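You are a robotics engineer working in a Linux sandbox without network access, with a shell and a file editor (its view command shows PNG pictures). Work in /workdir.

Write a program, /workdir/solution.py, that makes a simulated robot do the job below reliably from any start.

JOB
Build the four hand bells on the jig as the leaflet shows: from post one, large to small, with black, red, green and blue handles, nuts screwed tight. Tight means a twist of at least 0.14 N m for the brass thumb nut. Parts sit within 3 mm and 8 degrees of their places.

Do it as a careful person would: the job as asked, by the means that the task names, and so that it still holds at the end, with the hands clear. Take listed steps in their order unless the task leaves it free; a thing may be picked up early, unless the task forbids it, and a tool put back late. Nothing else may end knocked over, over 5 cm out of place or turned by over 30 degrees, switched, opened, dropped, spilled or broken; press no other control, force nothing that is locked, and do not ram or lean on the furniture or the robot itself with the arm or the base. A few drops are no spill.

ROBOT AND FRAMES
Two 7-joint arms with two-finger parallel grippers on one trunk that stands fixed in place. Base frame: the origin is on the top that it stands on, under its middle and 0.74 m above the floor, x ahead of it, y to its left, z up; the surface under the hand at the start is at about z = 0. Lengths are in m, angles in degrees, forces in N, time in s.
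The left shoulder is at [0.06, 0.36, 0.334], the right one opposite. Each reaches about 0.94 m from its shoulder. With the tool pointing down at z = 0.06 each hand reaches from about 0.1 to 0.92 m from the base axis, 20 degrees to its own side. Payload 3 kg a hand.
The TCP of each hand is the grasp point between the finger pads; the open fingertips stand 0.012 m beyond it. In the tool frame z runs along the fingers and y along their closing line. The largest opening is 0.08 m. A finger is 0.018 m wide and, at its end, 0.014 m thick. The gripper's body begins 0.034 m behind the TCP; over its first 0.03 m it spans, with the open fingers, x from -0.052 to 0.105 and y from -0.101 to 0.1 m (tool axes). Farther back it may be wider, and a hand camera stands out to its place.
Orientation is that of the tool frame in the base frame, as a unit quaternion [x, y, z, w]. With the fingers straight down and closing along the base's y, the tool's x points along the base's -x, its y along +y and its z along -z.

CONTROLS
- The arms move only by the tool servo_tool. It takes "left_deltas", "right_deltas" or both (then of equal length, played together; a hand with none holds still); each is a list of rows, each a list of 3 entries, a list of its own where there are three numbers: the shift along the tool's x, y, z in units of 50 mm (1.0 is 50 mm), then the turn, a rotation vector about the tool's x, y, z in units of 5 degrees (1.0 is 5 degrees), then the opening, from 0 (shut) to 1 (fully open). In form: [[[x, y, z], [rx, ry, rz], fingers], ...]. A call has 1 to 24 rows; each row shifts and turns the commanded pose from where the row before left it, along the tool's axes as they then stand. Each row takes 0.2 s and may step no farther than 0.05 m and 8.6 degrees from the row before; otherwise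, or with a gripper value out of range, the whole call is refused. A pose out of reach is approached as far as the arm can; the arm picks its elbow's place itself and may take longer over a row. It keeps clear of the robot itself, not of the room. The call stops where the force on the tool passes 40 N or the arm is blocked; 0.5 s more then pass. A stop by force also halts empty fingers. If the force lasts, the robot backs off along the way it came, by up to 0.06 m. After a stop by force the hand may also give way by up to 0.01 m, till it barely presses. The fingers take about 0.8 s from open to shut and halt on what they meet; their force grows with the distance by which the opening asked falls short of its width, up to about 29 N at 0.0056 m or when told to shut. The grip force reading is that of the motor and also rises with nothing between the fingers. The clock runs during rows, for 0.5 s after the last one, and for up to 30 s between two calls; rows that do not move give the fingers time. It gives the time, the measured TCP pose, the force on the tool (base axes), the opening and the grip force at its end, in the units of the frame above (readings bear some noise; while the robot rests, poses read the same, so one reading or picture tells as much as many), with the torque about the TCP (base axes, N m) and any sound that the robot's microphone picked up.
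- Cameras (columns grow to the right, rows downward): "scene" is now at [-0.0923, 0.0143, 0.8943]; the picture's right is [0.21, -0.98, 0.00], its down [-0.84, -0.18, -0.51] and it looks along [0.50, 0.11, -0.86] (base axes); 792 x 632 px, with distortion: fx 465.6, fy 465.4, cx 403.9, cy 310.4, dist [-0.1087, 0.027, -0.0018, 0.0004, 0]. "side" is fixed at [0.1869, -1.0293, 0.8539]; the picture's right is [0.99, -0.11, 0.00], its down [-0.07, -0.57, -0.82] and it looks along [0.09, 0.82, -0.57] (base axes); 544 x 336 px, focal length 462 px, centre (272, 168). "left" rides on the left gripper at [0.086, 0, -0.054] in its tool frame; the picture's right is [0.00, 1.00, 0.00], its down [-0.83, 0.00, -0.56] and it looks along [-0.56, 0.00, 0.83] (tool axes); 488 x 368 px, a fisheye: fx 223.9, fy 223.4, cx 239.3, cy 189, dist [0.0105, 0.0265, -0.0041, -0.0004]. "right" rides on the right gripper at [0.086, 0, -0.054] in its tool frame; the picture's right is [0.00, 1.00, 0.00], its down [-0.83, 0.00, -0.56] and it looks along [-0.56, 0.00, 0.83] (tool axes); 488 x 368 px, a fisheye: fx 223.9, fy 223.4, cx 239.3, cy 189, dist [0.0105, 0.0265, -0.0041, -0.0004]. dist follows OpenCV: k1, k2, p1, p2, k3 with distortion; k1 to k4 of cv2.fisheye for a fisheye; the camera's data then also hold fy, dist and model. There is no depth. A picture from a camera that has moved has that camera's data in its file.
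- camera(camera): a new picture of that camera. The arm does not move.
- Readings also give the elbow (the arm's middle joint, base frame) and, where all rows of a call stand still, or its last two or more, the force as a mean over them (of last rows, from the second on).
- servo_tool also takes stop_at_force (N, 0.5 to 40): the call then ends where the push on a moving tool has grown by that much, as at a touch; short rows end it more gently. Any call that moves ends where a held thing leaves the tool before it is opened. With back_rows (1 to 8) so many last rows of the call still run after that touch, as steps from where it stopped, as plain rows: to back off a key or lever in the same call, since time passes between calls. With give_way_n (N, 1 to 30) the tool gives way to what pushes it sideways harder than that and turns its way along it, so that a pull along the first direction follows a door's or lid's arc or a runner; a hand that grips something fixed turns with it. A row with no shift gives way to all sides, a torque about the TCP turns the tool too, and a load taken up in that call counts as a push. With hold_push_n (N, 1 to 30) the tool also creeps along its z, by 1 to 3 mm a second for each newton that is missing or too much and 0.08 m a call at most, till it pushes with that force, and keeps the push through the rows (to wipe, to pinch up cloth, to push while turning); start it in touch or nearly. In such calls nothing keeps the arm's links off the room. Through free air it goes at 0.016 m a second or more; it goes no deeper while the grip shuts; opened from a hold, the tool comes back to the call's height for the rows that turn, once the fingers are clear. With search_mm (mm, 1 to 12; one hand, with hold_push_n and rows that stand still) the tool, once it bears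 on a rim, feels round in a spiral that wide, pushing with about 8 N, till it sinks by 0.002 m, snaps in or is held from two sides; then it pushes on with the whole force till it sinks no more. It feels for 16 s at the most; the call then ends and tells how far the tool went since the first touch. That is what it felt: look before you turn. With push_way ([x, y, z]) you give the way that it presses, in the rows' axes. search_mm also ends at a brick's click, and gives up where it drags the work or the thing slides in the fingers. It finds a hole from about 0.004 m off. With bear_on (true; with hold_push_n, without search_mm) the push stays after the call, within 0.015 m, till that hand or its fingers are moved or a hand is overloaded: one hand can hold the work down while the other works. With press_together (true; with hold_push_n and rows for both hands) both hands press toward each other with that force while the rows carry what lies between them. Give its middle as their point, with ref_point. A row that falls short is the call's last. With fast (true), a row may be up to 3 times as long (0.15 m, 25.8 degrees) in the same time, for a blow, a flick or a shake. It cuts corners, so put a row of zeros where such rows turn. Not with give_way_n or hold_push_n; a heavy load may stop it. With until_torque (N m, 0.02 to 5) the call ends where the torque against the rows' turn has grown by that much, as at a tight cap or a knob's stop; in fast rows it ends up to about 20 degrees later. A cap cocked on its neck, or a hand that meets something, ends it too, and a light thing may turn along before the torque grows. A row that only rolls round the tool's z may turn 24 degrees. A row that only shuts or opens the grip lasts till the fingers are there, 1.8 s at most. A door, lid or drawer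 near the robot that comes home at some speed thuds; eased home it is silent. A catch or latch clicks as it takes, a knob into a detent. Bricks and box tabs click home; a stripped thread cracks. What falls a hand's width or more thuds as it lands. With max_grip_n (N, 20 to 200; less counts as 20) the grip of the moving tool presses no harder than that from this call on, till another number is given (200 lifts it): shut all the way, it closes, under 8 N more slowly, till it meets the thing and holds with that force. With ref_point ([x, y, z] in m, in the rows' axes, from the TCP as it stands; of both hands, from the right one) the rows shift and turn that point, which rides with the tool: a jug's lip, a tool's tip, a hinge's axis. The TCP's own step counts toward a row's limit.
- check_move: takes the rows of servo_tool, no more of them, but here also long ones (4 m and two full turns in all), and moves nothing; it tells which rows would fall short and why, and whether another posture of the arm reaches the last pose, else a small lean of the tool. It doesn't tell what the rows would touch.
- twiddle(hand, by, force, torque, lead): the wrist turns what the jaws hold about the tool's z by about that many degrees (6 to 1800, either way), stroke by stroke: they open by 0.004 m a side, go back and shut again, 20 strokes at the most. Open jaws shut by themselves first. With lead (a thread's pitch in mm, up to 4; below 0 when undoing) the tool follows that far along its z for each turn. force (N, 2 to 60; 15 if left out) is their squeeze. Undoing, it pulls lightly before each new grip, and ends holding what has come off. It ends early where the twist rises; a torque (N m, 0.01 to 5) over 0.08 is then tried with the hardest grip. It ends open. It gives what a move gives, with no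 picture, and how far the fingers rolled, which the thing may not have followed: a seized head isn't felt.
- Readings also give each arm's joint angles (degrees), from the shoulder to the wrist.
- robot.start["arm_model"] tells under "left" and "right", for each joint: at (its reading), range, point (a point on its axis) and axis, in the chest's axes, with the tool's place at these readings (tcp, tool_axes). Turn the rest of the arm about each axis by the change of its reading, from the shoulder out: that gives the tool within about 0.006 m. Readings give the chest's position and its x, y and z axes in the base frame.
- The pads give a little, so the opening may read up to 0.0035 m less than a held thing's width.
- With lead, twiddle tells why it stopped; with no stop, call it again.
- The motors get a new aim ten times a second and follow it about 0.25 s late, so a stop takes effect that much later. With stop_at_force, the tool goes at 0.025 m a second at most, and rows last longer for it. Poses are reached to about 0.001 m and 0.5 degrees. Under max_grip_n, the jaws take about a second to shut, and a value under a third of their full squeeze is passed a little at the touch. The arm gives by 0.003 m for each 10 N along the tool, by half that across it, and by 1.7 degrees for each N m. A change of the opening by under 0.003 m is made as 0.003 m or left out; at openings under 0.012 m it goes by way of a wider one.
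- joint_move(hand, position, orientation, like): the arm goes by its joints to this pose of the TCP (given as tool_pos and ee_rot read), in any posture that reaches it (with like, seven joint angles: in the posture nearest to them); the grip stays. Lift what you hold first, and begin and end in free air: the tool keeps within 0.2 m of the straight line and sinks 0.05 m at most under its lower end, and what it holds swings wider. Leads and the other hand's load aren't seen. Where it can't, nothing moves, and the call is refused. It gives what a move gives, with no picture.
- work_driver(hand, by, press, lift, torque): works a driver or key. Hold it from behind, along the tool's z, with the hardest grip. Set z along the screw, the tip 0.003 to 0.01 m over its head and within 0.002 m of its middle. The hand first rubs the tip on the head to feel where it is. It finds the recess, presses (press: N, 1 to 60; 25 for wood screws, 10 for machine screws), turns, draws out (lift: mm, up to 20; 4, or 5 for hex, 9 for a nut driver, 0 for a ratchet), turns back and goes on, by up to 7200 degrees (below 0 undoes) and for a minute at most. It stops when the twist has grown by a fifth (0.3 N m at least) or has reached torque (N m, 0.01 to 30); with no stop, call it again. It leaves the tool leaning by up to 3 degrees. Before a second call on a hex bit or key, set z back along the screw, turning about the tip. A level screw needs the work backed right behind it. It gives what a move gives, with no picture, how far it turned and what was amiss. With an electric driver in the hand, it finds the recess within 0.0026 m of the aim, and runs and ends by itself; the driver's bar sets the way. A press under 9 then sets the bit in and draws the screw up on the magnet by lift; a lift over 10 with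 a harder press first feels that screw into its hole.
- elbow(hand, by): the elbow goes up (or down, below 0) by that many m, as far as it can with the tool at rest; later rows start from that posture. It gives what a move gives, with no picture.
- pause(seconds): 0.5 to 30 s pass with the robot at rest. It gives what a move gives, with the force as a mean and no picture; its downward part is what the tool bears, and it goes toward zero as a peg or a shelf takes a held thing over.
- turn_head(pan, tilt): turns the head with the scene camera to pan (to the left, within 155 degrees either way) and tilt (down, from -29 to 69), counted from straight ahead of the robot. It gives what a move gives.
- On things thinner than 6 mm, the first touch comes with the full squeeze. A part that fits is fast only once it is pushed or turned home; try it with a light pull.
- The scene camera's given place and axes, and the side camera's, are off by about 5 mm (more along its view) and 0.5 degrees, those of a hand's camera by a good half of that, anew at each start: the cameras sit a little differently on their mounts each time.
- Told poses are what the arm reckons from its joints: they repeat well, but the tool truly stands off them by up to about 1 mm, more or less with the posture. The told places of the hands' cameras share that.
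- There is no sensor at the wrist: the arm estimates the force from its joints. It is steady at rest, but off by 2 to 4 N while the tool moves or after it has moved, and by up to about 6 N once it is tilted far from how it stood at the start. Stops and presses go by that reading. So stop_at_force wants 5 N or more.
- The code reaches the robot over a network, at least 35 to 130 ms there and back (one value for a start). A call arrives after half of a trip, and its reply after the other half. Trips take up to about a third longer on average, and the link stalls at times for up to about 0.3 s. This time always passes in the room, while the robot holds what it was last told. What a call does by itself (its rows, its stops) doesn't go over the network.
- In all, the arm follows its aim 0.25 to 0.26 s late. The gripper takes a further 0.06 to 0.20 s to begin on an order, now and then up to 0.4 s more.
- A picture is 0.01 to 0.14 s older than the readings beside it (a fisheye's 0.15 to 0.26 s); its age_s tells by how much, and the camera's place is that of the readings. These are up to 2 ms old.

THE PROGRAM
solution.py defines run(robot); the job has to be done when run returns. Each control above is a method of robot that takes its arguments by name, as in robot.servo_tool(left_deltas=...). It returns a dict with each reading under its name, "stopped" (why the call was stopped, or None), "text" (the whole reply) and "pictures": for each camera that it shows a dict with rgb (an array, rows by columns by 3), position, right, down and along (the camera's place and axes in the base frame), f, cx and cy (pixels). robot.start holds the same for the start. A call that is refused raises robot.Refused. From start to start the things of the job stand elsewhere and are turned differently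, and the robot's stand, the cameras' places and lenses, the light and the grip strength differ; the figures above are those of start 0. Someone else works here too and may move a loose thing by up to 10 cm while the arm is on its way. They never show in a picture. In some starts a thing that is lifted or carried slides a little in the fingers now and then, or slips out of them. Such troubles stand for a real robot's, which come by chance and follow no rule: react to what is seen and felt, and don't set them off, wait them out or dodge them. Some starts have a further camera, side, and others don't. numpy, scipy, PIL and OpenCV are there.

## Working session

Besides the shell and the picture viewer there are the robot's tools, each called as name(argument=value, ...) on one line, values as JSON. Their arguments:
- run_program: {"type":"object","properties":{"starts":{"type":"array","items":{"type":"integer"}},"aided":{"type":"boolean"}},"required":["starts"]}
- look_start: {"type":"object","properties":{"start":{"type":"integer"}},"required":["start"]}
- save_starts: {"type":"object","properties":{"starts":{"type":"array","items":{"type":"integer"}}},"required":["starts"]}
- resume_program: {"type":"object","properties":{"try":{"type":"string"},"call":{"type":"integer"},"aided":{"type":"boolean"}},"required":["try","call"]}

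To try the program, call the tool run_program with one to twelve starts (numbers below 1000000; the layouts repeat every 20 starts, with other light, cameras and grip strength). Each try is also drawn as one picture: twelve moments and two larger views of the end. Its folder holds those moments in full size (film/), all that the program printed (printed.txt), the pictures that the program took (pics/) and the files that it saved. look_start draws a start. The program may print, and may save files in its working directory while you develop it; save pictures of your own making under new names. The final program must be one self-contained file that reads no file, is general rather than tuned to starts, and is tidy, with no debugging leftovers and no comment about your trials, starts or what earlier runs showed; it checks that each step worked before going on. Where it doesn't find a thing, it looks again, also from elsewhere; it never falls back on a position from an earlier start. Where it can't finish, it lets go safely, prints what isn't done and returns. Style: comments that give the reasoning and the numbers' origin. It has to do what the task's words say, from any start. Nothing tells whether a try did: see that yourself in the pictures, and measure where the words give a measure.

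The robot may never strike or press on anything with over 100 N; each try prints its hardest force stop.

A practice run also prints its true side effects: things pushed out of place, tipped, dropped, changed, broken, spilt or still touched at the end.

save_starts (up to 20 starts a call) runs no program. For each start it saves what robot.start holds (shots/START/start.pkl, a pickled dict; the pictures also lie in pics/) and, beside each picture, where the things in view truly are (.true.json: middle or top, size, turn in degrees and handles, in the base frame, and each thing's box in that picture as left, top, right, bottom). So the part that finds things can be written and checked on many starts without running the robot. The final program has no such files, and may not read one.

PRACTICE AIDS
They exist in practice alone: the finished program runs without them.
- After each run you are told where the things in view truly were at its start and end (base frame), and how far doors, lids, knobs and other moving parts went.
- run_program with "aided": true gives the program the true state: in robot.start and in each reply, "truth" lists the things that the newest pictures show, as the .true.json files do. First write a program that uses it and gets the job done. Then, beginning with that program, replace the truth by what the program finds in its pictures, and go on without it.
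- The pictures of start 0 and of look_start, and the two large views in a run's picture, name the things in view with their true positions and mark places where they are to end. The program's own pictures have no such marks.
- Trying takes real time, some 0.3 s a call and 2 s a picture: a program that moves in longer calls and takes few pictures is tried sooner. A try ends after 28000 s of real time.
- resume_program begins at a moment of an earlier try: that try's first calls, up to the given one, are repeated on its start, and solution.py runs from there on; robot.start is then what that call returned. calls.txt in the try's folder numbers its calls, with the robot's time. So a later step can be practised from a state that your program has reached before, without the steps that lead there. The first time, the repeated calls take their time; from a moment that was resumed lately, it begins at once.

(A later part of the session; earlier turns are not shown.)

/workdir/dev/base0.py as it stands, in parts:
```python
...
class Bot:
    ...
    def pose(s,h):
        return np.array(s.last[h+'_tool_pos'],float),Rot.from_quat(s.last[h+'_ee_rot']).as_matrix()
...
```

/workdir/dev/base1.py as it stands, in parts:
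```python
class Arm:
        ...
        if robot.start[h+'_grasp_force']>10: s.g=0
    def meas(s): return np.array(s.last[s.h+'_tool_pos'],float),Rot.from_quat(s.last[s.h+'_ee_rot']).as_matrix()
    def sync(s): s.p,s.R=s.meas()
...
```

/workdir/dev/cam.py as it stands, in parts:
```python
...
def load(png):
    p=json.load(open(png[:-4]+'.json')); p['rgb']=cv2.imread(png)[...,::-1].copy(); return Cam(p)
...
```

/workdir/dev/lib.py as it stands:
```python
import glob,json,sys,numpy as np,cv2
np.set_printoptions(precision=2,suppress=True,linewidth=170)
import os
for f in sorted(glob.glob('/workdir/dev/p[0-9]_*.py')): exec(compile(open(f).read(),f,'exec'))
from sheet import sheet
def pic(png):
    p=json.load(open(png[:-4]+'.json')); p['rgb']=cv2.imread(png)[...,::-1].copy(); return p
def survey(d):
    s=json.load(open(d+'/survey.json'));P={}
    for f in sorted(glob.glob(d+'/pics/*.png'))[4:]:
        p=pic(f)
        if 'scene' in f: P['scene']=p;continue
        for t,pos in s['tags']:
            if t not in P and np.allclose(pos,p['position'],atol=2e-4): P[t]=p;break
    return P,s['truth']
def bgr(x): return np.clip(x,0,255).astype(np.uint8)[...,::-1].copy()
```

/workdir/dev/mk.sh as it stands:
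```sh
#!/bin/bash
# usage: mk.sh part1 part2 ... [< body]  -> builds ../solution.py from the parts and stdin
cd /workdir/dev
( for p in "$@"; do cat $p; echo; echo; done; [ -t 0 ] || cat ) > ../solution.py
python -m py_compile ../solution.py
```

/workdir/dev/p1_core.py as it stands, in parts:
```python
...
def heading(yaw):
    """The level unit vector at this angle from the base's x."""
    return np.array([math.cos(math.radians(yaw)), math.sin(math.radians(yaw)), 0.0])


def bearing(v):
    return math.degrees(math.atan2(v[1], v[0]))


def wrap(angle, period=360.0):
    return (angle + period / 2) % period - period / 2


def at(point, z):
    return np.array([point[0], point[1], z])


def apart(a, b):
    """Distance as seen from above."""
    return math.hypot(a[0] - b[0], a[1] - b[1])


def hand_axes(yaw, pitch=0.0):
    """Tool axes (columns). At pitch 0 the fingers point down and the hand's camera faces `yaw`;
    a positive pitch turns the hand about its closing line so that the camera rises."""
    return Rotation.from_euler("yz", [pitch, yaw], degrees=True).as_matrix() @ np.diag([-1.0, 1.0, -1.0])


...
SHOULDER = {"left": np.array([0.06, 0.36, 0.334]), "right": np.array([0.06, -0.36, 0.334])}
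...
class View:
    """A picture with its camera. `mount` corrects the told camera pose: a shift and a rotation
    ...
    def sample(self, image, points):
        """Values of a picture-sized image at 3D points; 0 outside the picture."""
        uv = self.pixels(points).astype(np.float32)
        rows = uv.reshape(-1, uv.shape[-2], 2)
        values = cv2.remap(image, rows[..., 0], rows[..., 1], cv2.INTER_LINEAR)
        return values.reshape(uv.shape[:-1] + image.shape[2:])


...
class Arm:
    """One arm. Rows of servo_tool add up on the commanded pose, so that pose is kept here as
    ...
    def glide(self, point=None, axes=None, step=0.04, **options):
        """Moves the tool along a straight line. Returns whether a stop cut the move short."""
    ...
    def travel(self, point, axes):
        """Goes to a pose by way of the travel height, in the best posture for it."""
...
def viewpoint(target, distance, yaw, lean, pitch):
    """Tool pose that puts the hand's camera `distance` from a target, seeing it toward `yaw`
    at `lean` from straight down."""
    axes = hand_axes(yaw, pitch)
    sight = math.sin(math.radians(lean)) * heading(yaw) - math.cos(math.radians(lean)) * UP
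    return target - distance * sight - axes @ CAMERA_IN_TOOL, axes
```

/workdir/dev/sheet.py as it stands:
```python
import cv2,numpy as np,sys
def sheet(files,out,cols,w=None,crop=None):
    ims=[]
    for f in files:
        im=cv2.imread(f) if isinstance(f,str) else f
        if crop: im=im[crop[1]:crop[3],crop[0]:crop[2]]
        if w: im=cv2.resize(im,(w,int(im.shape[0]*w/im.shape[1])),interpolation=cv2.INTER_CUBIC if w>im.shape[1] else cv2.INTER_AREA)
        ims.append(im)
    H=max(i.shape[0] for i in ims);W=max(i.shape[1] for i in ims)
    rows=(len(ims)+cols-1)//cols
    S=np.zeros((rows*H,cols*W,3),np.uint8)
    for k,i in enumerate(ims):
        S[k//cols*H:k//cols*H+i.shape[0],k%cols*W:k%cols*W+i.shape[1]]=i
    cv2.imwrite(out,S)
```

View /workdir/dev/a.png

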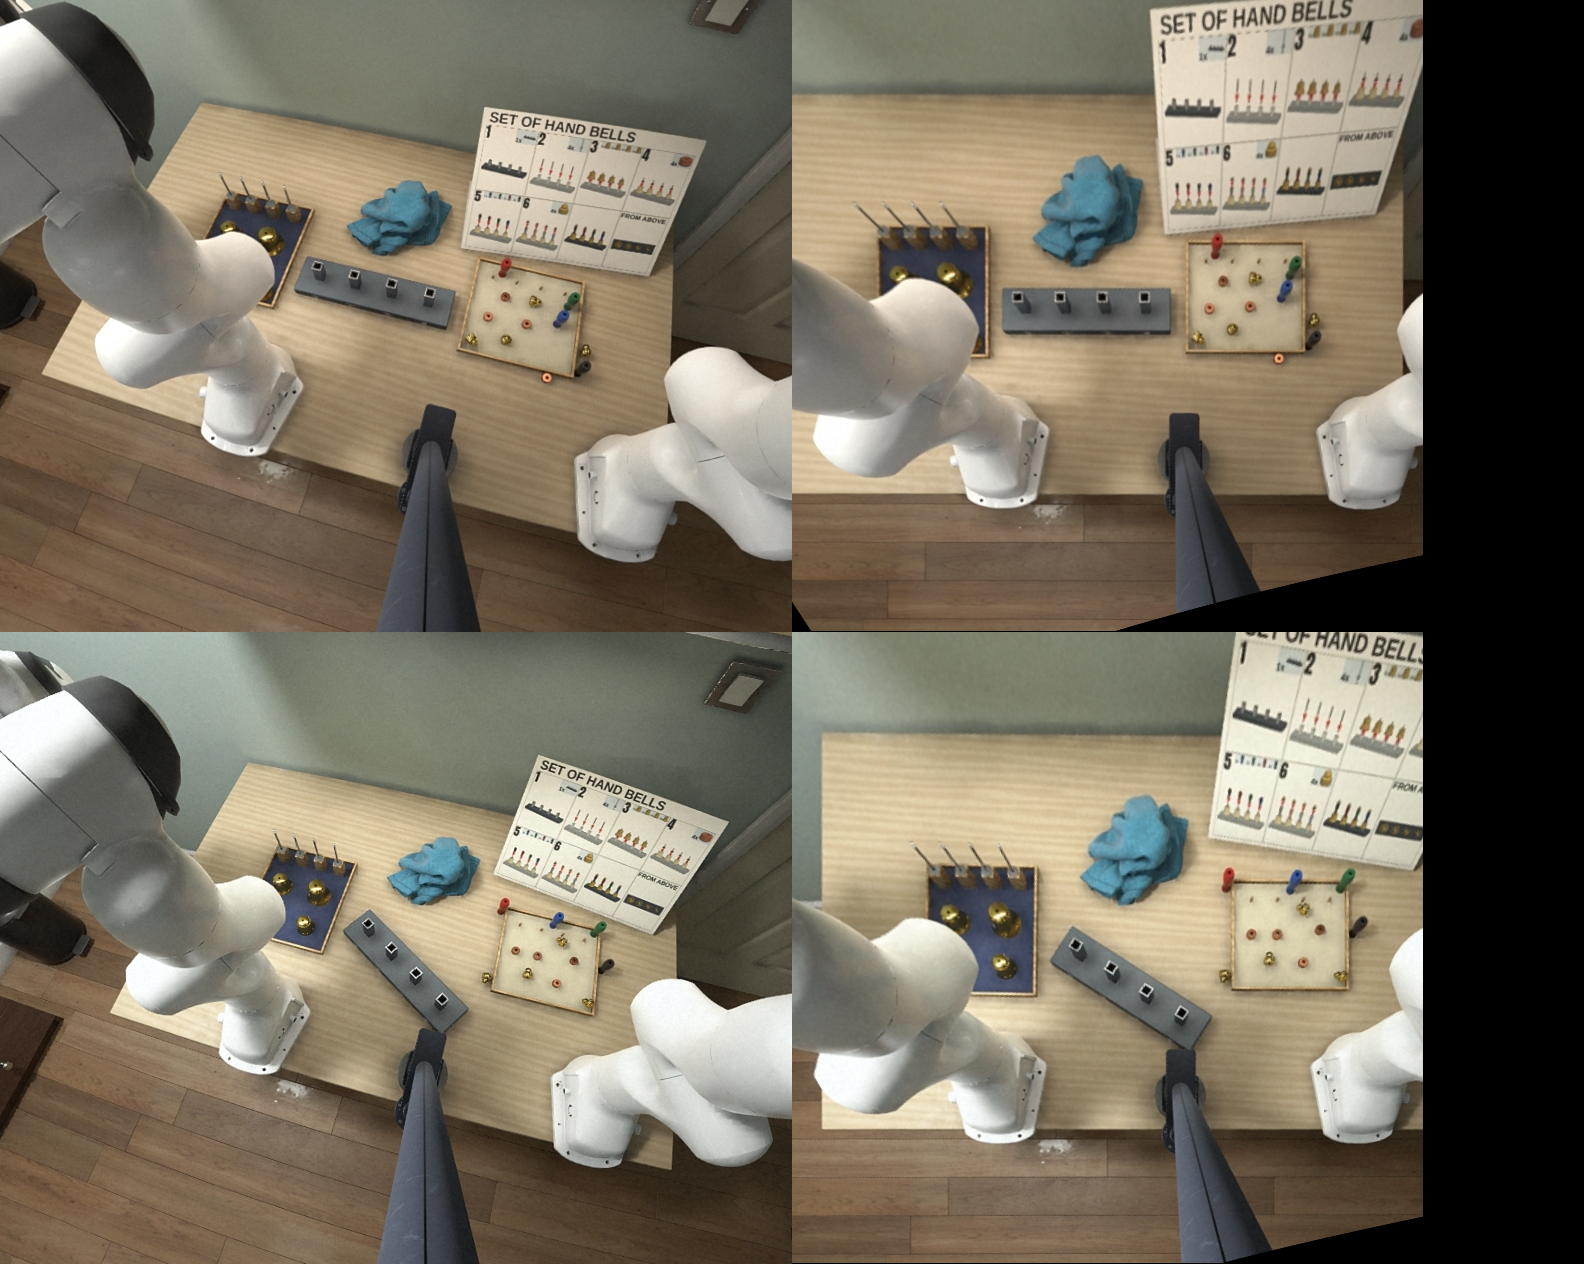

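```bash
cd /workdir/dev; mkdir -p old; mv p2_calib.py old/; cat > p2_tmp.py <<'E'
def level_grid(centre, half, pitch):
    steps = np.arange(-round(half / pitch), round(half / pitch) + 1) * pitch
    return centre + np.stack([*np.meshgrid(steps, steps), np.zeros((len(steps), len(steps)))], -1)
def brass(v,C):
    g=level_grid(at(C,0.016),0.17,0.001);im=v.sample(v.rgb,g);L=np.log(cv2.GaussianBlur(im,(0,0),2)+8)
    b=L[...,2]-L[...,1];a=L[...,0]-L[...,1];b-=np.median(b);a-=np.median(a)
    e=cv2.GaussianBlur(np.clip(-b-0.15-np.maximum(a-0.1,0),0,0.25),(0,0),5);out=[]
    for i in range(4):
        k=np.unravel_index(e.argmax(),e.shape);out.append(g[k]);cv2.circle(e,(int(k[1]),int(k[0])),20,0,-1)
    return out
E
cat > survey_body.py <<'E'
import json
def run(robot):
    T={}
    def note(r):
        for t in r.get('truth',[]):
            if not any(np.allclose(t['centre'],u['centre'],atol=0.003) for u in T.get(t['name'],[])): T.setdefault(t['name'],[]).append(t)
    note(robot.start)
    arms={s:Arm(robot,s) for s in('left','right')}
    tags=[];aims={}
    def park(a):
        s=1 if a.side=='left' else -1
        a.travel(at(SHOULDER[a.side]+0.45*heading(55*s),0.33),hand_axes(55*s))
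    def shot(a,tag,pose,near=False):
        try:
            if near:a.glide(*pose)
            else:a.travel(*pose)
        except Trouble as e: print(tag,'X',end=' ');return
        if a.reply['stopped'] or np.linalg.norm(a.reached-pose[0])>0.003: print(tag,'short',a.reply['stopped'],end=' ')
        time.sleep(0.4);r=robot.camera(camera=a.side);note(r)
        tags.append((tag,list(map(float,r['pictures'][a.side]['position']))))
        return View(r['pictures'][a.side])
    def close(a,tag,p,z,dys=(-35,35)):
        r=apart(p,SHOULDER[a.side]);b=bearing(p-SHOULDER[a.side]);aims[tag]=list(map(float,p))
        pitch=0 if r>0.32 else 20 if r>0.27 else 35
        for i,dy in enumerate(dys): shot(a,f'{tag}_{i}',(at(p,z),hand_axes(b+dy*(1 if pitch==0 else 0.6),pitch)),i>0)
    for a in arms.values():
        if a.point[2]<0.33:a.glide(at(a.point,0.33))
    for a in arms.values(): park(a)
    robot.turn_head(pan=10,tilt=66);time.sleep(0.3);note(robot.camera(camera='scene'))
    jig=T['hand bell jig'][0];J=at(jig['centre'],0.012)
    named=lambda k:[np.array(t['centre']) for n in T for t in T[n] if k in n]
    small=np.array(named('ferrule')+named('handle'))
    C=at((small.min(0)+small.max(0))/2,0)
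    a=arms['right'];b=bearing(C-SHOULDER['right'])
    for i,dy in enumerate((-30,30)): v=shot(a,f'tray{i}',viewpoint(C,0.28,b+dy,0,22),i>0)
    for k,p in enumerate(brass(v,C)):
        bb=bearing(p-SHOULDER['right'])
        shot(a,f'nuttop{k}',viewpoint(p,0.19,bb,0,28))
        if p[0]<0.43: close(a,f'nut{k}',p,0.095,(0,))
        aims[f'nut{k}']=list(map(float,p))
    f=sorted(named('ferrule'),key=lambda p:abs(p[0]-0.32));close(a,'ferrule',f[0],0.08)
    h=sorted(named('handle'),key=lambda p:abs(p[0]-0.34));close(a,'handle',h[0],0.10)
    n=wrap(jig['yaw']+90,180)
    for i,dy in enumerate((0,180)): shot(a,f'digit{i}',viewpoint(J-0.042*heading(n+dy),0.185,n+dy,30,0))
    close(a,'post',J+0.039*heading(jig['yaw']),0.18,(0,))
    park(a);a=arms['left']
    L=np.mean(named('rod'),0)
    for i,dy in enumerate((-25,25)): shot(a,f'cups{i}',viewpoint(at(L,0)-[0.10,0,0],0.30,bearing(L-SHOULDER['left'])+dy,0,28),i>0)
    close(a,'rod',named('rod')[1],0.155,(-30,30))
    close(a,'cup',named('cup')[0],0.15,(0,))
    close(a,'cupb',named('cup')[-1],0.10,(0,))
    json.dump(dict(truth=T,tags=tags,aims=aims),open('survey.json','w'))
E
./mk.sh p1_core.py p2_tmp.py < survey_body.py
```

```text
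(no output)
```

run_program(starts=[0,3,7,8,12,13,16], aided=true)

```text
start 0: the program ran to its end; ended at 114 s after 84 calls; force stops 0; side effects: none; picture: runs/012_start0/film.png
truly, at the start (base frame, m): hand bell jig middle [0.295, 0.19, 0.035], turned -90.0 degrees; clapper rod middle [0.43, 0.57, 0.078], turned -90.0 degrees; bell cup middle [0.35, 0.447, 0.031], turned 90.0 degrees; copper ferrule middle [0.301, -0.051, 0.011], turned -50.0 degrees; black bell handle middle [0.232, -0.25, 0.026], turned 118.0 degrees; clapper rod middle [0.43, 0.52, 0.078], turned -90.0 degrees; bell cup middle [0.28, 0.526, 0.029], turned 17.0 degrees; copper ferrule middle [0.355, -0.078, 0.011], turned -146.0 degrees; red bell handle middle [0.41, -0.063, 0.032], turned -92.0 degrees; clapper rod middle [0.43, 0.47, 0.078], turned -90.0 degrees; bell cup middle [0.35, 0.543, 0.027], turned 90.0 degrees; copper ferrule middle [0.305, -0.131, 0.011], turned -7.0 degrees; green bell handle middle [0.369, -0.211, 0.032], turned 7.0 degrees; clapper rod middle [0.43, 0.42, 0.078], turned -90.0 degrees; bell cup middle [0.235, 0.421, 0.025], turned 58.0 degrees; copper ferrule middle [0.204, -0.189, 0.005], turned -171.0 degrees
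truly, at the end (base frame, m): hand bell jig middle [0.295, 0.19, 0.035], turned -90.0 degrees; clapper rod middle [0.43, 0.57, 0.078], turned -90.0 degrees; bell cup middle [0.35, 0.447, 0.031], turned 90.0 degrees; copper ferrule middle [0.301, -0.051, 0.011], turned -50.0 degrees; black bell handle middle [0.232, -0.25, 0.026], turned 118.0 degrees; clapper rod middle [0.43, 0.52, 0.078], turned -90.0 degrees; bell cup middle [0.28, 0.526, 0.029], turned 17.0 degrees; copper ferrule middle [0.355, -0.078, 0.011], turned -146.0 degrees; red bell handle middle [0.41, -0.063, 0.032], turned -92.0 degrees; clapper rod middle [0.43, 0.47, 0.078], turned -90.0 degrees; bell cup middle [0.35, 0.543, 0.027], turned 90.0 degrees; copper ferrule middle [0.305, -0.131, 0.011], turned -7.0 degrees; green bell handle middle [0.369, -0.211, 0.032], turned 7.0 degrees; clapper rod middle [0.43, 0.42, 0.078], turned -90.0 degrees; bell cup middle [0.235, 0.421, 0.025], turned 58.0 degrees; copper ferrule middle [0.204, -0.189, 0.005], turned -171.0 degrees
nuttop2 X

start 3: the program ran to its end; ended at 127 s after 88 calls; force stops 0; side effects: none; picture: runs/012_start3/film.png
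truly, at the start (base frame, m): hand bell jig middle [0.273, 0.18, 0.035], turned -91.0 degrees; clapper rod middle [0.43, 0.57, 0.078], turned -90.0 degrees; bell cup middle [0.35, 0.447, 0.031], turned 90.0 degrees; copper ferrule middle [0.328, -0.02, 0.011], turned -103.0 degrees; black bell handle middle [0.42, -0.151, 0.032], turned -176.0 degrees; clapper rod middle [0.43, 0.52, 0.078], turned -90.0 degrees; bell cup middle [0.269, 0.552, 0.029], turned 140.0 degrees; copper ferrule middle [0.344, -0.055, 0.011], turned -126.0 degrees; red bell handle middle [0.252, -0.18, 0.032], turned -140.0 degrees; clapper rod middle [0.43, 0.47, 0.078], turned -90.0 degrees; bell cup middle [0.35, 0.543, 0.027], turned 90.0 degrees; copper ferrule middle [0.358, -0.115, 0.011], turned -74.0 degrees; green bell handle middle [0.381, -0.223, 0.032], turned -17.0 degrees; clapper rod middle [0.43, 0.42, 0.078], turned -90.0 degrees; bell cup middle [0.238, 0.467, 0.025], turned 85.0 degrees; copper ferrule middle [0.248, -0.144, 0.011], turned -177.0 degrees
truly, at the end (base frame, m): hand bell jig middle [0.273, 0.18, 0.035], turned -91.0 degrees; clapper rod middle [0.43, 0.57, 0.078], turned -90.0 degrees; bell cup middle [0.35, 0.447, 0.031], turned 90.0 degrees; copper ferrule middle [0.328, -0.02, 0.011], turned -103.0 degrees; black bell handle middle [0.42, -0.151, 0.032], turned -176.0 degrees; clapper rod middle [0.43, 0.52, 0.078], turned -90.0 degrees; bell cup middle [0.269, 0.552, 0.029], turned 140.0 degrees; copper ferrule middle [0.344, -0.055, 0.011], turned -126.0 degrees; red bell handle middle [0.252, -0.18, 0.032], turned -140.0 degrees; clapper rod middle [0.43, 0.47, 0.078], turned -90.0 degrees; bell cup middle [0.35, 0.543, 0.027], turned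 90.0 degrees; copper ferrule middle [0.358, -0.115, 0.011], turned -74.0 degrees; green bell handle middle [0.381, -0.223, 0.032], turned -17.0 degrees; clapper rod middle [0.43, 0.42, 0.078], turned -90.0 degrees; bell cup middle [0.238, 0.467, 0.025], turned 85.0 degrees; copper ferrule middle [0.248, -0.144, 0.011], turned -177.0 degrees

start 7: the program ran to its end; ended at 129 s after 88 calls; force stops 0; side effects: none; picture: runs/012_start7/film.png
truly, at the start (base frame, m): hand bell jig middle [0.295, 0.19, 0.035], turned -90.0 degrees; clapper rod middle [0.43, 0.57, 0.078], turned -90.0 degrees; bell cup middle [0.35, 0.447, 0.031], turned 90.0 degrees; copper ferrule middle [0.247, -0.029, 0.011], turned 2.0 degrees; black bell handle middle [0.278, -0.211, 0.032], turned 172.0 degrees; clapper rod middle [0.43, 0.52, 0.078], turned -90.0 degrees; bell cup middle [0.26, 0.543, 0.029], turned 90.0 degrees; copper ferrule middle [0.325, -0.096, 0.011], turned 90.0 degrees; red bell handle middle [0.263, -0.167, 0.032], turned -162.0 degrees; clapper rod middle [0.43, 0.47, 0.078], turned -90.0 degrees; bell cup middle [0.37, 0.52, 0.027], turned -167.0 degrees; copper ferrule middle [0.365, -0.165, 0.011], turned -80.0 degrees; green bell handle middle [0.46, -0.262, 0.01], turned -149.0 degrees; clapper rod middle [0.43, 0.42, 0.078], turned -90.0 degrees; bell cup middle [0.282, 0.451, 0.025], turned -97.0 degrees; copper ferrule middle [0.204, -0.074, 0.005], turned 83.0 degrees
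truly, at the end (base frame, m): hand bell jig middle [0.295, 0.19, 0.035], turned -90.0 degrees; clapper rod middle [0.43, 0.57, 0.078], turned -90.0 degrees; bell cup middle [0.35, 0.447, 0.031], turned 90.0 degrees; copper ferrule middle [0.247, -0.029, 0.011], turned 2.0 degrees; black bell handle middle [0.278, -0.211, 0.032], turned 172.0 degrees; clapper rod middle [0.43, 0.52, 0.078], turned -90.0 degrees; bell cup middle [0.26, 0.543, 0.029], turned 90.0 degrees; copper ferrule middle [0.325, -0.096, 0.011], turned 90.0 degrees; red bell handle middle [0.263, -0.167, 0.032], turned -162.0 degrees; clapper rod middle [0.43, 0.47, 0.078], turned -90.0 degrees; bell cup middle [0.37, 0.52, 0.027], turned -167.0 degrees; copper ferrule middle [0.365, -0.165, 0.011], turned -80.0 degrees; green bell handle middle [0.46, -0.262, 0.01], turned -149.0 degrees; clapper rod middle [0.43, 0.42, 0.078], turned -90.0 degrees; bell cup middle [0.282, 0.451, 0.025], turned -97.0 degrees; copper ferrule middle [0.204, -0.074, 0.005], turned 83.0 degrees

start 8: the program ran to its end; ended at 119 s after 84 calls; force stops 0; side effects: none; picture: runs/012_start8/film.png
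truly, at the start (base frame, m): hand bell jig middle [0.233, 0.096, 0.035], turned 105.0 degrees; clapper rod middle [0.43, 0.47, 0.078], turned -90.0 degrees; bell cup middle [0.35, 0.347, 0.031], turned 90.0 degrees; copper ferrule middle [0.359, -0.081, 0.005], turned 36.0 degrees; black bell handle middle [0.41, -0.276, 0.032], turned -23.0 degrees; clapper rod middle [0.43, 0.42, 0.078], turned -90.0 degrees; bell cup middle [0.26, 0.443, 0.029], turned 90.0 degrees; copper ferrule middle [0.338, -0.197, 0.011], turned 23.0 degrees; red bell handle middle [0.25, -0.288, 0.032], turned -12.0 degrees; clapper rod middle [0.43, 0.37, 0.078], turned -90.0 degrees; bell cup middle [0.35, 0.443, 0.027], turned 90.0 degrees; copper ferrule middle [0.204, -0.278, 0.005], turned 113.0 degrees; green bell handle middle [0.359, -0.351, 0.026], turned 133.0 degrees; clapper rod middle [0.43, 0.32, 0.078], turned -90.0 degrees; bell cup middle [0.252, 0.364, 0.025], turned -46.0 degrees; copper ferrule middle [0.358, -0.258, 0.011], turned -14.0 degrees
truly, at the end (base frame, m): hand bell jig middle [0.233, 0.096, 0.035], turned 105.0 degrees; clapper rod middle [0.43, 0.47, 0.078], turned -90.0 degrees; bell cup middle [0.35, 0.347, 0.031], turned 90.0 degrees; copper ferrule middle [0.359, -0.081, 0.005], turned 36.0 degrees; black bell handle middle [0.41, -0.276, 0.032], turned -23.0 degrees; clapper rod middle [0.43, 0.42, 0.078], turned -90.0 degrees; bell cup middle [0.26, 0.443, 0.029], turned 90.0 degrees; copper ferrule middle [0.338, -0.197, 0.011], turned 23.0 degrees; red bell handle middle [0.25, -0.288, 0.032], turned -12.0 degrees; clapper rod middle [0.43, 0.37, 0.078], turned -90.0 degrees; bell cup middle [0.35, 0.443, 0.027], turned 90.0 degrees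; copper ferrule middle [0.204, -0.278, 0.005], turned 113.0 degrees; green bell handle middle [0.359, -0.351, 0.026], turned 133.0 degrees; clapper rod middle [0.43, 0.32, 0.078], turned -90.0 degrees; bell cup middle [0.252, 0.364, 0.025], turned -46.0 degrees; copper ferrule middle [0.358, -0.258, 0.011], turned -14.0 degrees
post_0 X

start 12: the program ran to its end; ended at 121 s after 87 calls; force stops 0; side effects: none; picture: runs/012_start12/film.png
truly, at the start (base frame, m): hand bell jig middle [0.295, 0.19, 0.035], turned -90.0 degrees; clapper rod middle [0.43, 0.57, 0.078], turned -90.0 degrees; bell cup middle [0.35, 0.447, 0.031], turned 90.0 degrees; copper ferrule middle [0.349, -0.048, 0.011], turned -106.0 degrees; black bell handle middle [0.205, -0.08, 0.026], turned 123.0 degrees; clapper rod middle [0.43, 0.52, 0.078], turned -90.0 degrees; bell cup middle [0.26, 0.543, 0.029], turned 90.0 degrees; copper ferrule middle [0.301, -0.087, 0.011], turned -105.0 degrees; red bell handle middle [0.444, -0.068, 0.026], turned -85.0 degrees; clapper rod middle [0.43, 0.47, 0.078], turned -90.0 degrees; bell cup middle [0.35, 0.543, 0.027], turned 90.0 degrees; copper ferrule middle [0.42, -0.15, 0.011], turned -1.0 degrees; green bell handle middle [0.348, -0.171, 0.032], turned 167.0 degrees; clapper rod middle [0.43, 0.42, 0.078], turned -90.0 degrees; bell cup middle [0.236, 0.418, 0.025], turned 61.0 degrees; copper ferrule middle [0.447, -0.194, 0.005], turned -24.0 degrees
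truly, at the end (base frame, m): hand bell jig middle [0.295, 0.19, 0.035], turned -90.0 degrees; clapper rod middle [0.43, 0.57, 0.078], turned -90.0 degrees; bell cup middle [0.35, 0.447, 0.031], turned 90.0 degrees; copper ferrule middle [0.349, -0.048, 0.011], turned -106.0 degrees; black bell handle middle [0.205, -0.08, 0.026], turned 123.0 degrees; clapper rod middle [0.43, 0.52, 0.078], turned -90.0 degrees; bell cup middle [0.26, 0.543, 0.029], turned 90.0 degrees; copper ferrule middle [0.301, -0.087, 0.011], turned -105.0 degrees; red bell handle middle [0.444, -0.068, 0.026], turned -85.0 degrees; clapper rod middle [0.43, 0.47, 0.078], turned -90.0 degrees; bell cup middle [0.35, 0.543, 0.027], turned 90.0 degrees; copper ferrule middle [0.42, -0.15, 0.011], turned -1.0 degrees; green bell handle middle [0.348, -0.171, 0.032], turned 167.0 degrees; clapper rod middle [0.43, 0.42, 0.078], turned -90.0 degrees; bell cup middle [0.236, 0.418, 0.025], turned 61.0 degrees; copper ferrule middle [0.447, -0.194, 0.005], turned -24.0 degrees

start 13: the program ran to its end; ended at 128 s after 87 calls; force stops 0; side effects: none; picture: runs/012_start13/film.png
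truly, at the start (base frame, m): hand bell jig middle [0.213, 0.096, 0.035], turned -123.0 degrees; clapper rod middle [0.428, 0.468, 0.078], turned -91.0 degrees; bell cup middle [0.347, 0.346, 0.031], turned 89.0 degrees; copper ferrule middle [0.325, -0.144, 0.011], turned 90.0 degrees; black bell handle middle [0.332, -0.351, 0.026], turned 121.0 degrees; clapper rod middle [0.428, 0.418, 0.078], turned -91.0 degrees; bell cup middle [0.271, 0.472, 0.029], turned -33.0 degrees; copper ferrule middle [0.325, -0.196, 0.011], turned 90.0 degrees; red bell handle middle [0.424, -0.095, 0.026], turned -38.0 degrees; clapper rod middle [0.427, 0.368, 0.078], turned -91.0 degrees; bell cup middle [0.348, 0.442, 0.027], turned 89.0 degrees; copper ferrule middle [0.335, -0.282, 0.011], turned -72.0 degrees; green bell handle middle [0.42, -0.325, 0.032], turned -5.0 degrees; clapper rod middle [0.426, 0.318, 0.078], turned -91.0 degrees; bell cup middle [0.257, 0.348, 0.025], turned 89.0 degrees; copper ferrule middle [0.269, -0.248, 0.011], turned 64.0 degrees
truly, at the end (base frame, m): hand bell jig middle [0.213, 0.096, 0.035], turned -123.0 degrees; clapper rod middle [0.428, 0.468, 0.078], turned -91.0 degrees; bell cup middle [0.347, 0.346, 0.031], turned 89.0 degrees; copper ferrule middle [0.325, -0.144, 0.011], turned 90.0 degrees; black bell handle middle [0.332, -0.351, 0.026], turned 121.0 degrees; clapper rod middle [0.428, 0.418, 0.078], turned -91.0 degrees; bell cup middle [0.271, 0.472, 0.029], turned -33.0 degrees; copper ferrule middle [0.325, -0.196, 0.011], turned 90.0 degrees; red bell handle middle [0.424, -0.095, 0.026], turned -38.0 degrees; clapper rod middle [0.427, 0.368, 0.078], turned -91.0 degrees; bell cup middle [0.348, 0.442, 0.027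], turned 89.0 degrees; copper ferrule middle [0.335, -0.282, 0.011], turned -72.0 degrees; green bell handle middle [0.42, -0.325, 0.032], turned -5.0 degrees; clapper rod middle [0.426, 0.318, 0.078], turned -91.0 degrees; bell cup middle [0.257, 0.348, 0.025], turned 89.0 degrees; copper ferrule middle [0.269, -0.248, 0.011], turned 64.0 degrees

start 16: the program ran to its end; ended at 118 s after 87 calls; force stops 0; side effects: none; picture: runs/012_start16/film.png
truly, at the start (base frame, m): hand bell jig middle [0.214, 0.103, 0.035], turned 130.0 degrees; clapper rod middle [0.43, 0.47, 0.078], turned -90.0 degrees; bell cup middle [0.35, 0.32, 0.031], turned -109.0 degrees; copper ferrule middle [0.301, -0.14, 0.011], turned 127.0 degrees; black bell handle middle [0.421, -0.181, 0.032], turned -24.0 degrees; clapper rod middle [0.43, 0.42, 0.078], turned -90.0 degrees; bell cup middle [0.238, 0.463, 0.029], turned -95.0 degrees; copper ferrule middle [0.333, -0.185, 0.011], turned -70.0 degrees; red bell handle middle [0.402, -0.093, 0.026], turned 120.0 degrees; clapper rod middle [0.43, 0.37, 0.078], turned -90.0 degrees; bell cup middle [0.375, 0.41, 0.027], turned 19.0 degrees; copper ferrule middle [0.287, -0.27, 0.011], turned 151.0 degrees; green bell handle middle [0.284, -0.35, 0.026], turned -131.0 degrees; clapper rod middle [0.43, 0.32, 0.078], turned -90.0 degrees; bell cup middle [0.241, 0.327, 0.025], turned 135.0 degrees; copper ferrule middle [0.342, -0.288, 0.011], turned 123.0 degrees
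truly, at the end (base frame, m): hand bell jig middle [0.214, 0.103, 0.035], turned 130.0 degrees; clapper rod middle [0.43, 0.47, 0.078], turned -90.0 degrees; bell cup middle [0.35, 0.32, 0.031], turned -109.0 degrees; copper ferrule middle [0.301, -0.14, 0.011], turned 127.0 degrees; black bell handle middle [0.421, -0.181, 0.032], turned -24.0 degrees; clapper rod middle [0.43, 0.42, 0.078], turned -90.0 degrees; bell cup middle [0.238, 0.463, 0.029], turned -95.0 degrees; copper ferrule middle [0.333, -0.185, 0.011], turned -70.0 degrees; red bell handle middle [0.402, -0.093, 0.026], turned 120.0 degrees; clapper rod middle [0.43, 0.37, 0.078], turned -90.0 degrees; bell cup middle [0.375, 0.41, 0.027], turned 19.0 degrees; copper ferrule middle [0.287, -0.27, 0.011], turned 151.0 degrees; green bell handle middle [0.284, -0.35, 0.026], turned -131.0 degrees; clapper rod middle [0.43, 0.32, 0.078], turned -90.0 degrees; bell cup middle [0.241, 0.327, 0.025], turned 135.0 degrees; copper ferrule middle [0.342, -0.288, 0.011], turned 123.0 degrees
```

```bash
cd /workdir/dev; rm p2_tmp.py.bak 2>/dev/null; cat > t.py <<'E'
from lib import *
ims=[]
for s in (0,3,7,8,12,13,16):
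    d=f'../runs/012_start{s}';P,T=survey(d);A=json.load(open(d+'/survey.json'))['aims']
    for k in range(4):
        for t in (f'nuttop{k}',f'nut{k}_0'):
            if t not in P: ims.append(np.zeros((241,241,3),np.uint8));continue
            v=View(P[t]);ims.append(bgr(v.sample(v.rgb,level_grid(np.array(A[f'nut{k}']),0.036,0.0003))))
sheet(ims,'a.png',8)
E
python t.py
```

```text
(no output)
```

View /workdir/dev/a.png

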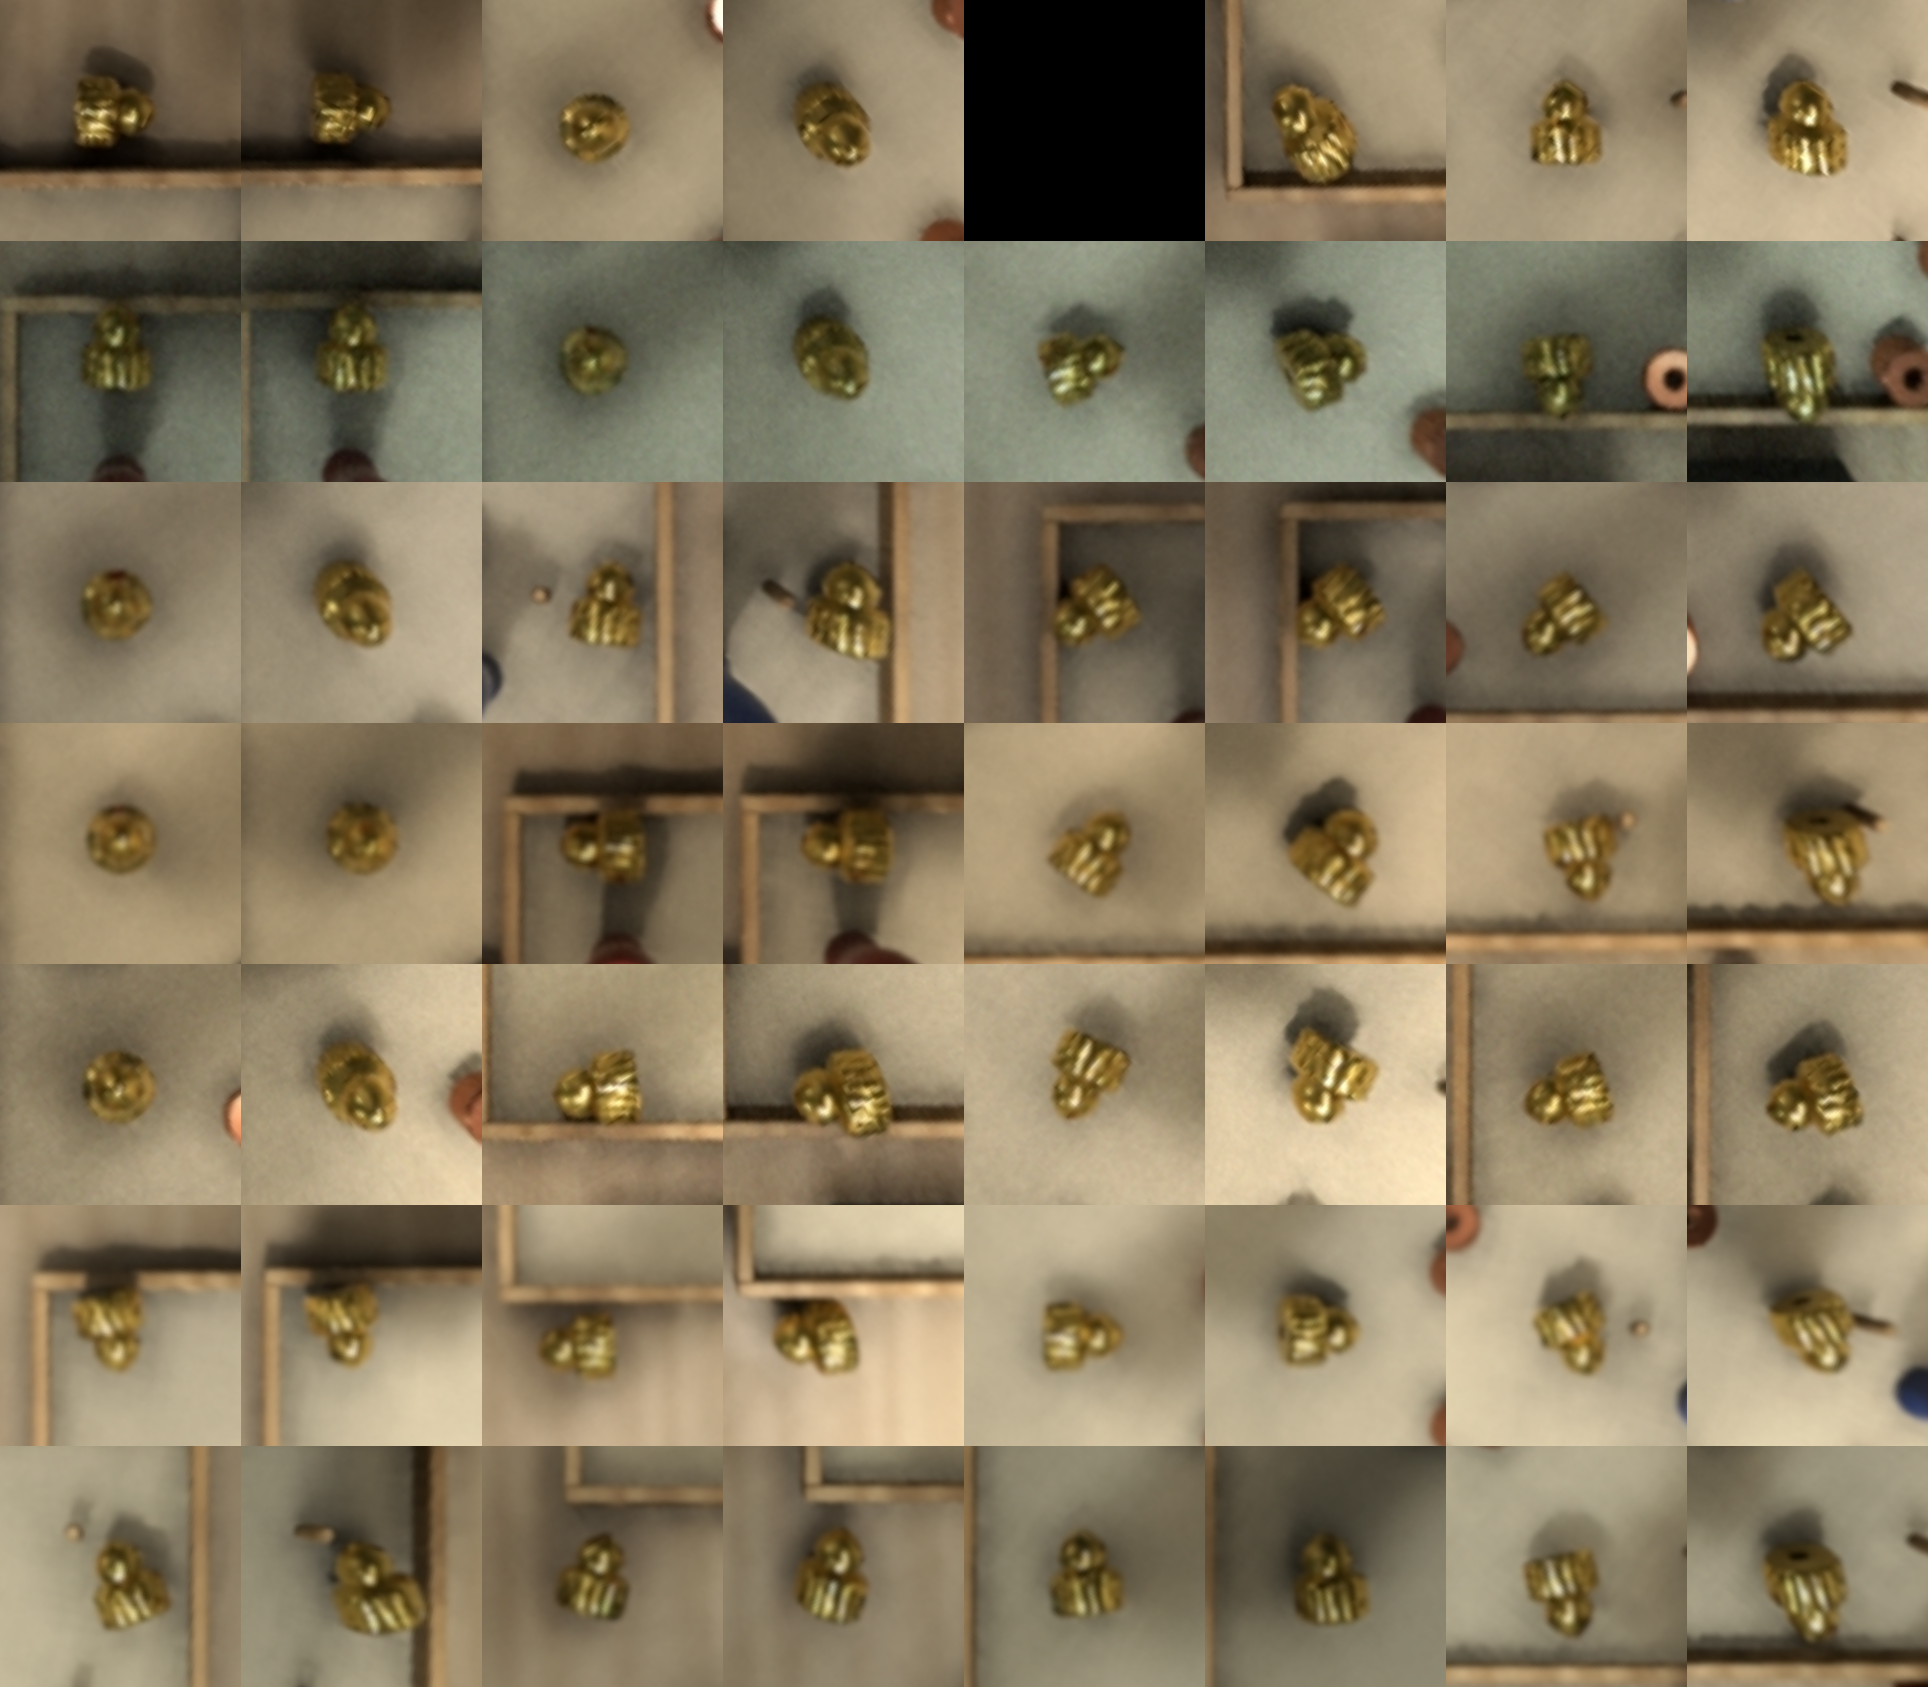

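```bash
cd /workdir/dev
cat > t.py <<'E'
from lib import *
P,T=survey('../runs/012_start0')
m=np.r_[np.array([-0.2,1.4,-3.1])*1e-3,np.radians([-0.53,0.18,0.05])]
tags=[t for t in P if t!='scene' and not any(k in t for k in('cup','rod'))]
mean=np.mean([np.log(P[t]['rgb']+10.) for t in tags],0)
p=dict(P['tray0']);p.update(position=[0.086,0,-0.054],right=[0,1,0],down=[-0.8279,0,-0.561],along=[-0.561,0,0.8279],rgb=np.exp(mean))
v=View(p,m);s=14
y=np.arange(-70,-25,1/s);z=np.arange(20,-42,-1/s);Y,Z=np.meshgrid(y,z)
ims=[]
for sg in(1,-1):
    im=bgr(255*(v.sample(v.rgb,np.stack([0*Y+8.8,sg*Y,Z],-1)*1e-3)/200)**0.6)
    for a in range(-70,-25,5):
        cv2.putText(im,str(a),(int((a+70)*s)-10,12),0,0.4,(0,0,255))
        for b in range(-40,20,5):
            cv2.circle(im,(int((a+70)*s),int((20-b)*s)),2,(0,0,255),-1);cv2.putText(im,str(b),(0,int((20-b)*s)+4),0,0.4,(0,0,255))
    ims.append(im)
sheet(ims,'a.png',2)
import pickle
for i in range(4):
    d=pickle.load(open(f'../shots/{i}/start.pkl','rb'))
    for h in('left','right'):
        R=Rotation.from_quat(d[h+'_ee_rot']).as_matrix();c=d['pictures'][h]
        print(R.T@(c['position']-d[h+'_tool_pos'])*1e3,(R.T@c['along'])*1e3,c['f'],c['cx'],c['cy'])
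E
python t.py
```

```text
[ 86.1   0.1 -53.6] [-562.4   -1.   826.8] 223.9 239.3 189.0
[ 86.31   0.67 -54.73] [-562.65   -1.82  826.78] 223.9 239.3 189.0
[ 86.4   0.1 -53.6] [-563.6   -0.4  826.1] 223.9 239.3 189.0
[ 85.5   0.2 -55.2] [-563.8    0.1  825.9] 223.9 239.3 189.0
[ 86.4   0.  -53.5] [-563.5    0.8  826.2] 223.9 239.3 189.0
[ 86.     0.77 -54.9 ] [-563.9    -0.03  825.9 ] 223.9 239.3 189.0
[ 86.1  -0.1 -53.6] [-564.1    0.4  825.8] 223.9 239.3 189.0
[ 85.7  -0.4 -54.7] [-563.7    0.7  826. ] 223.9 239.3 189.0
```

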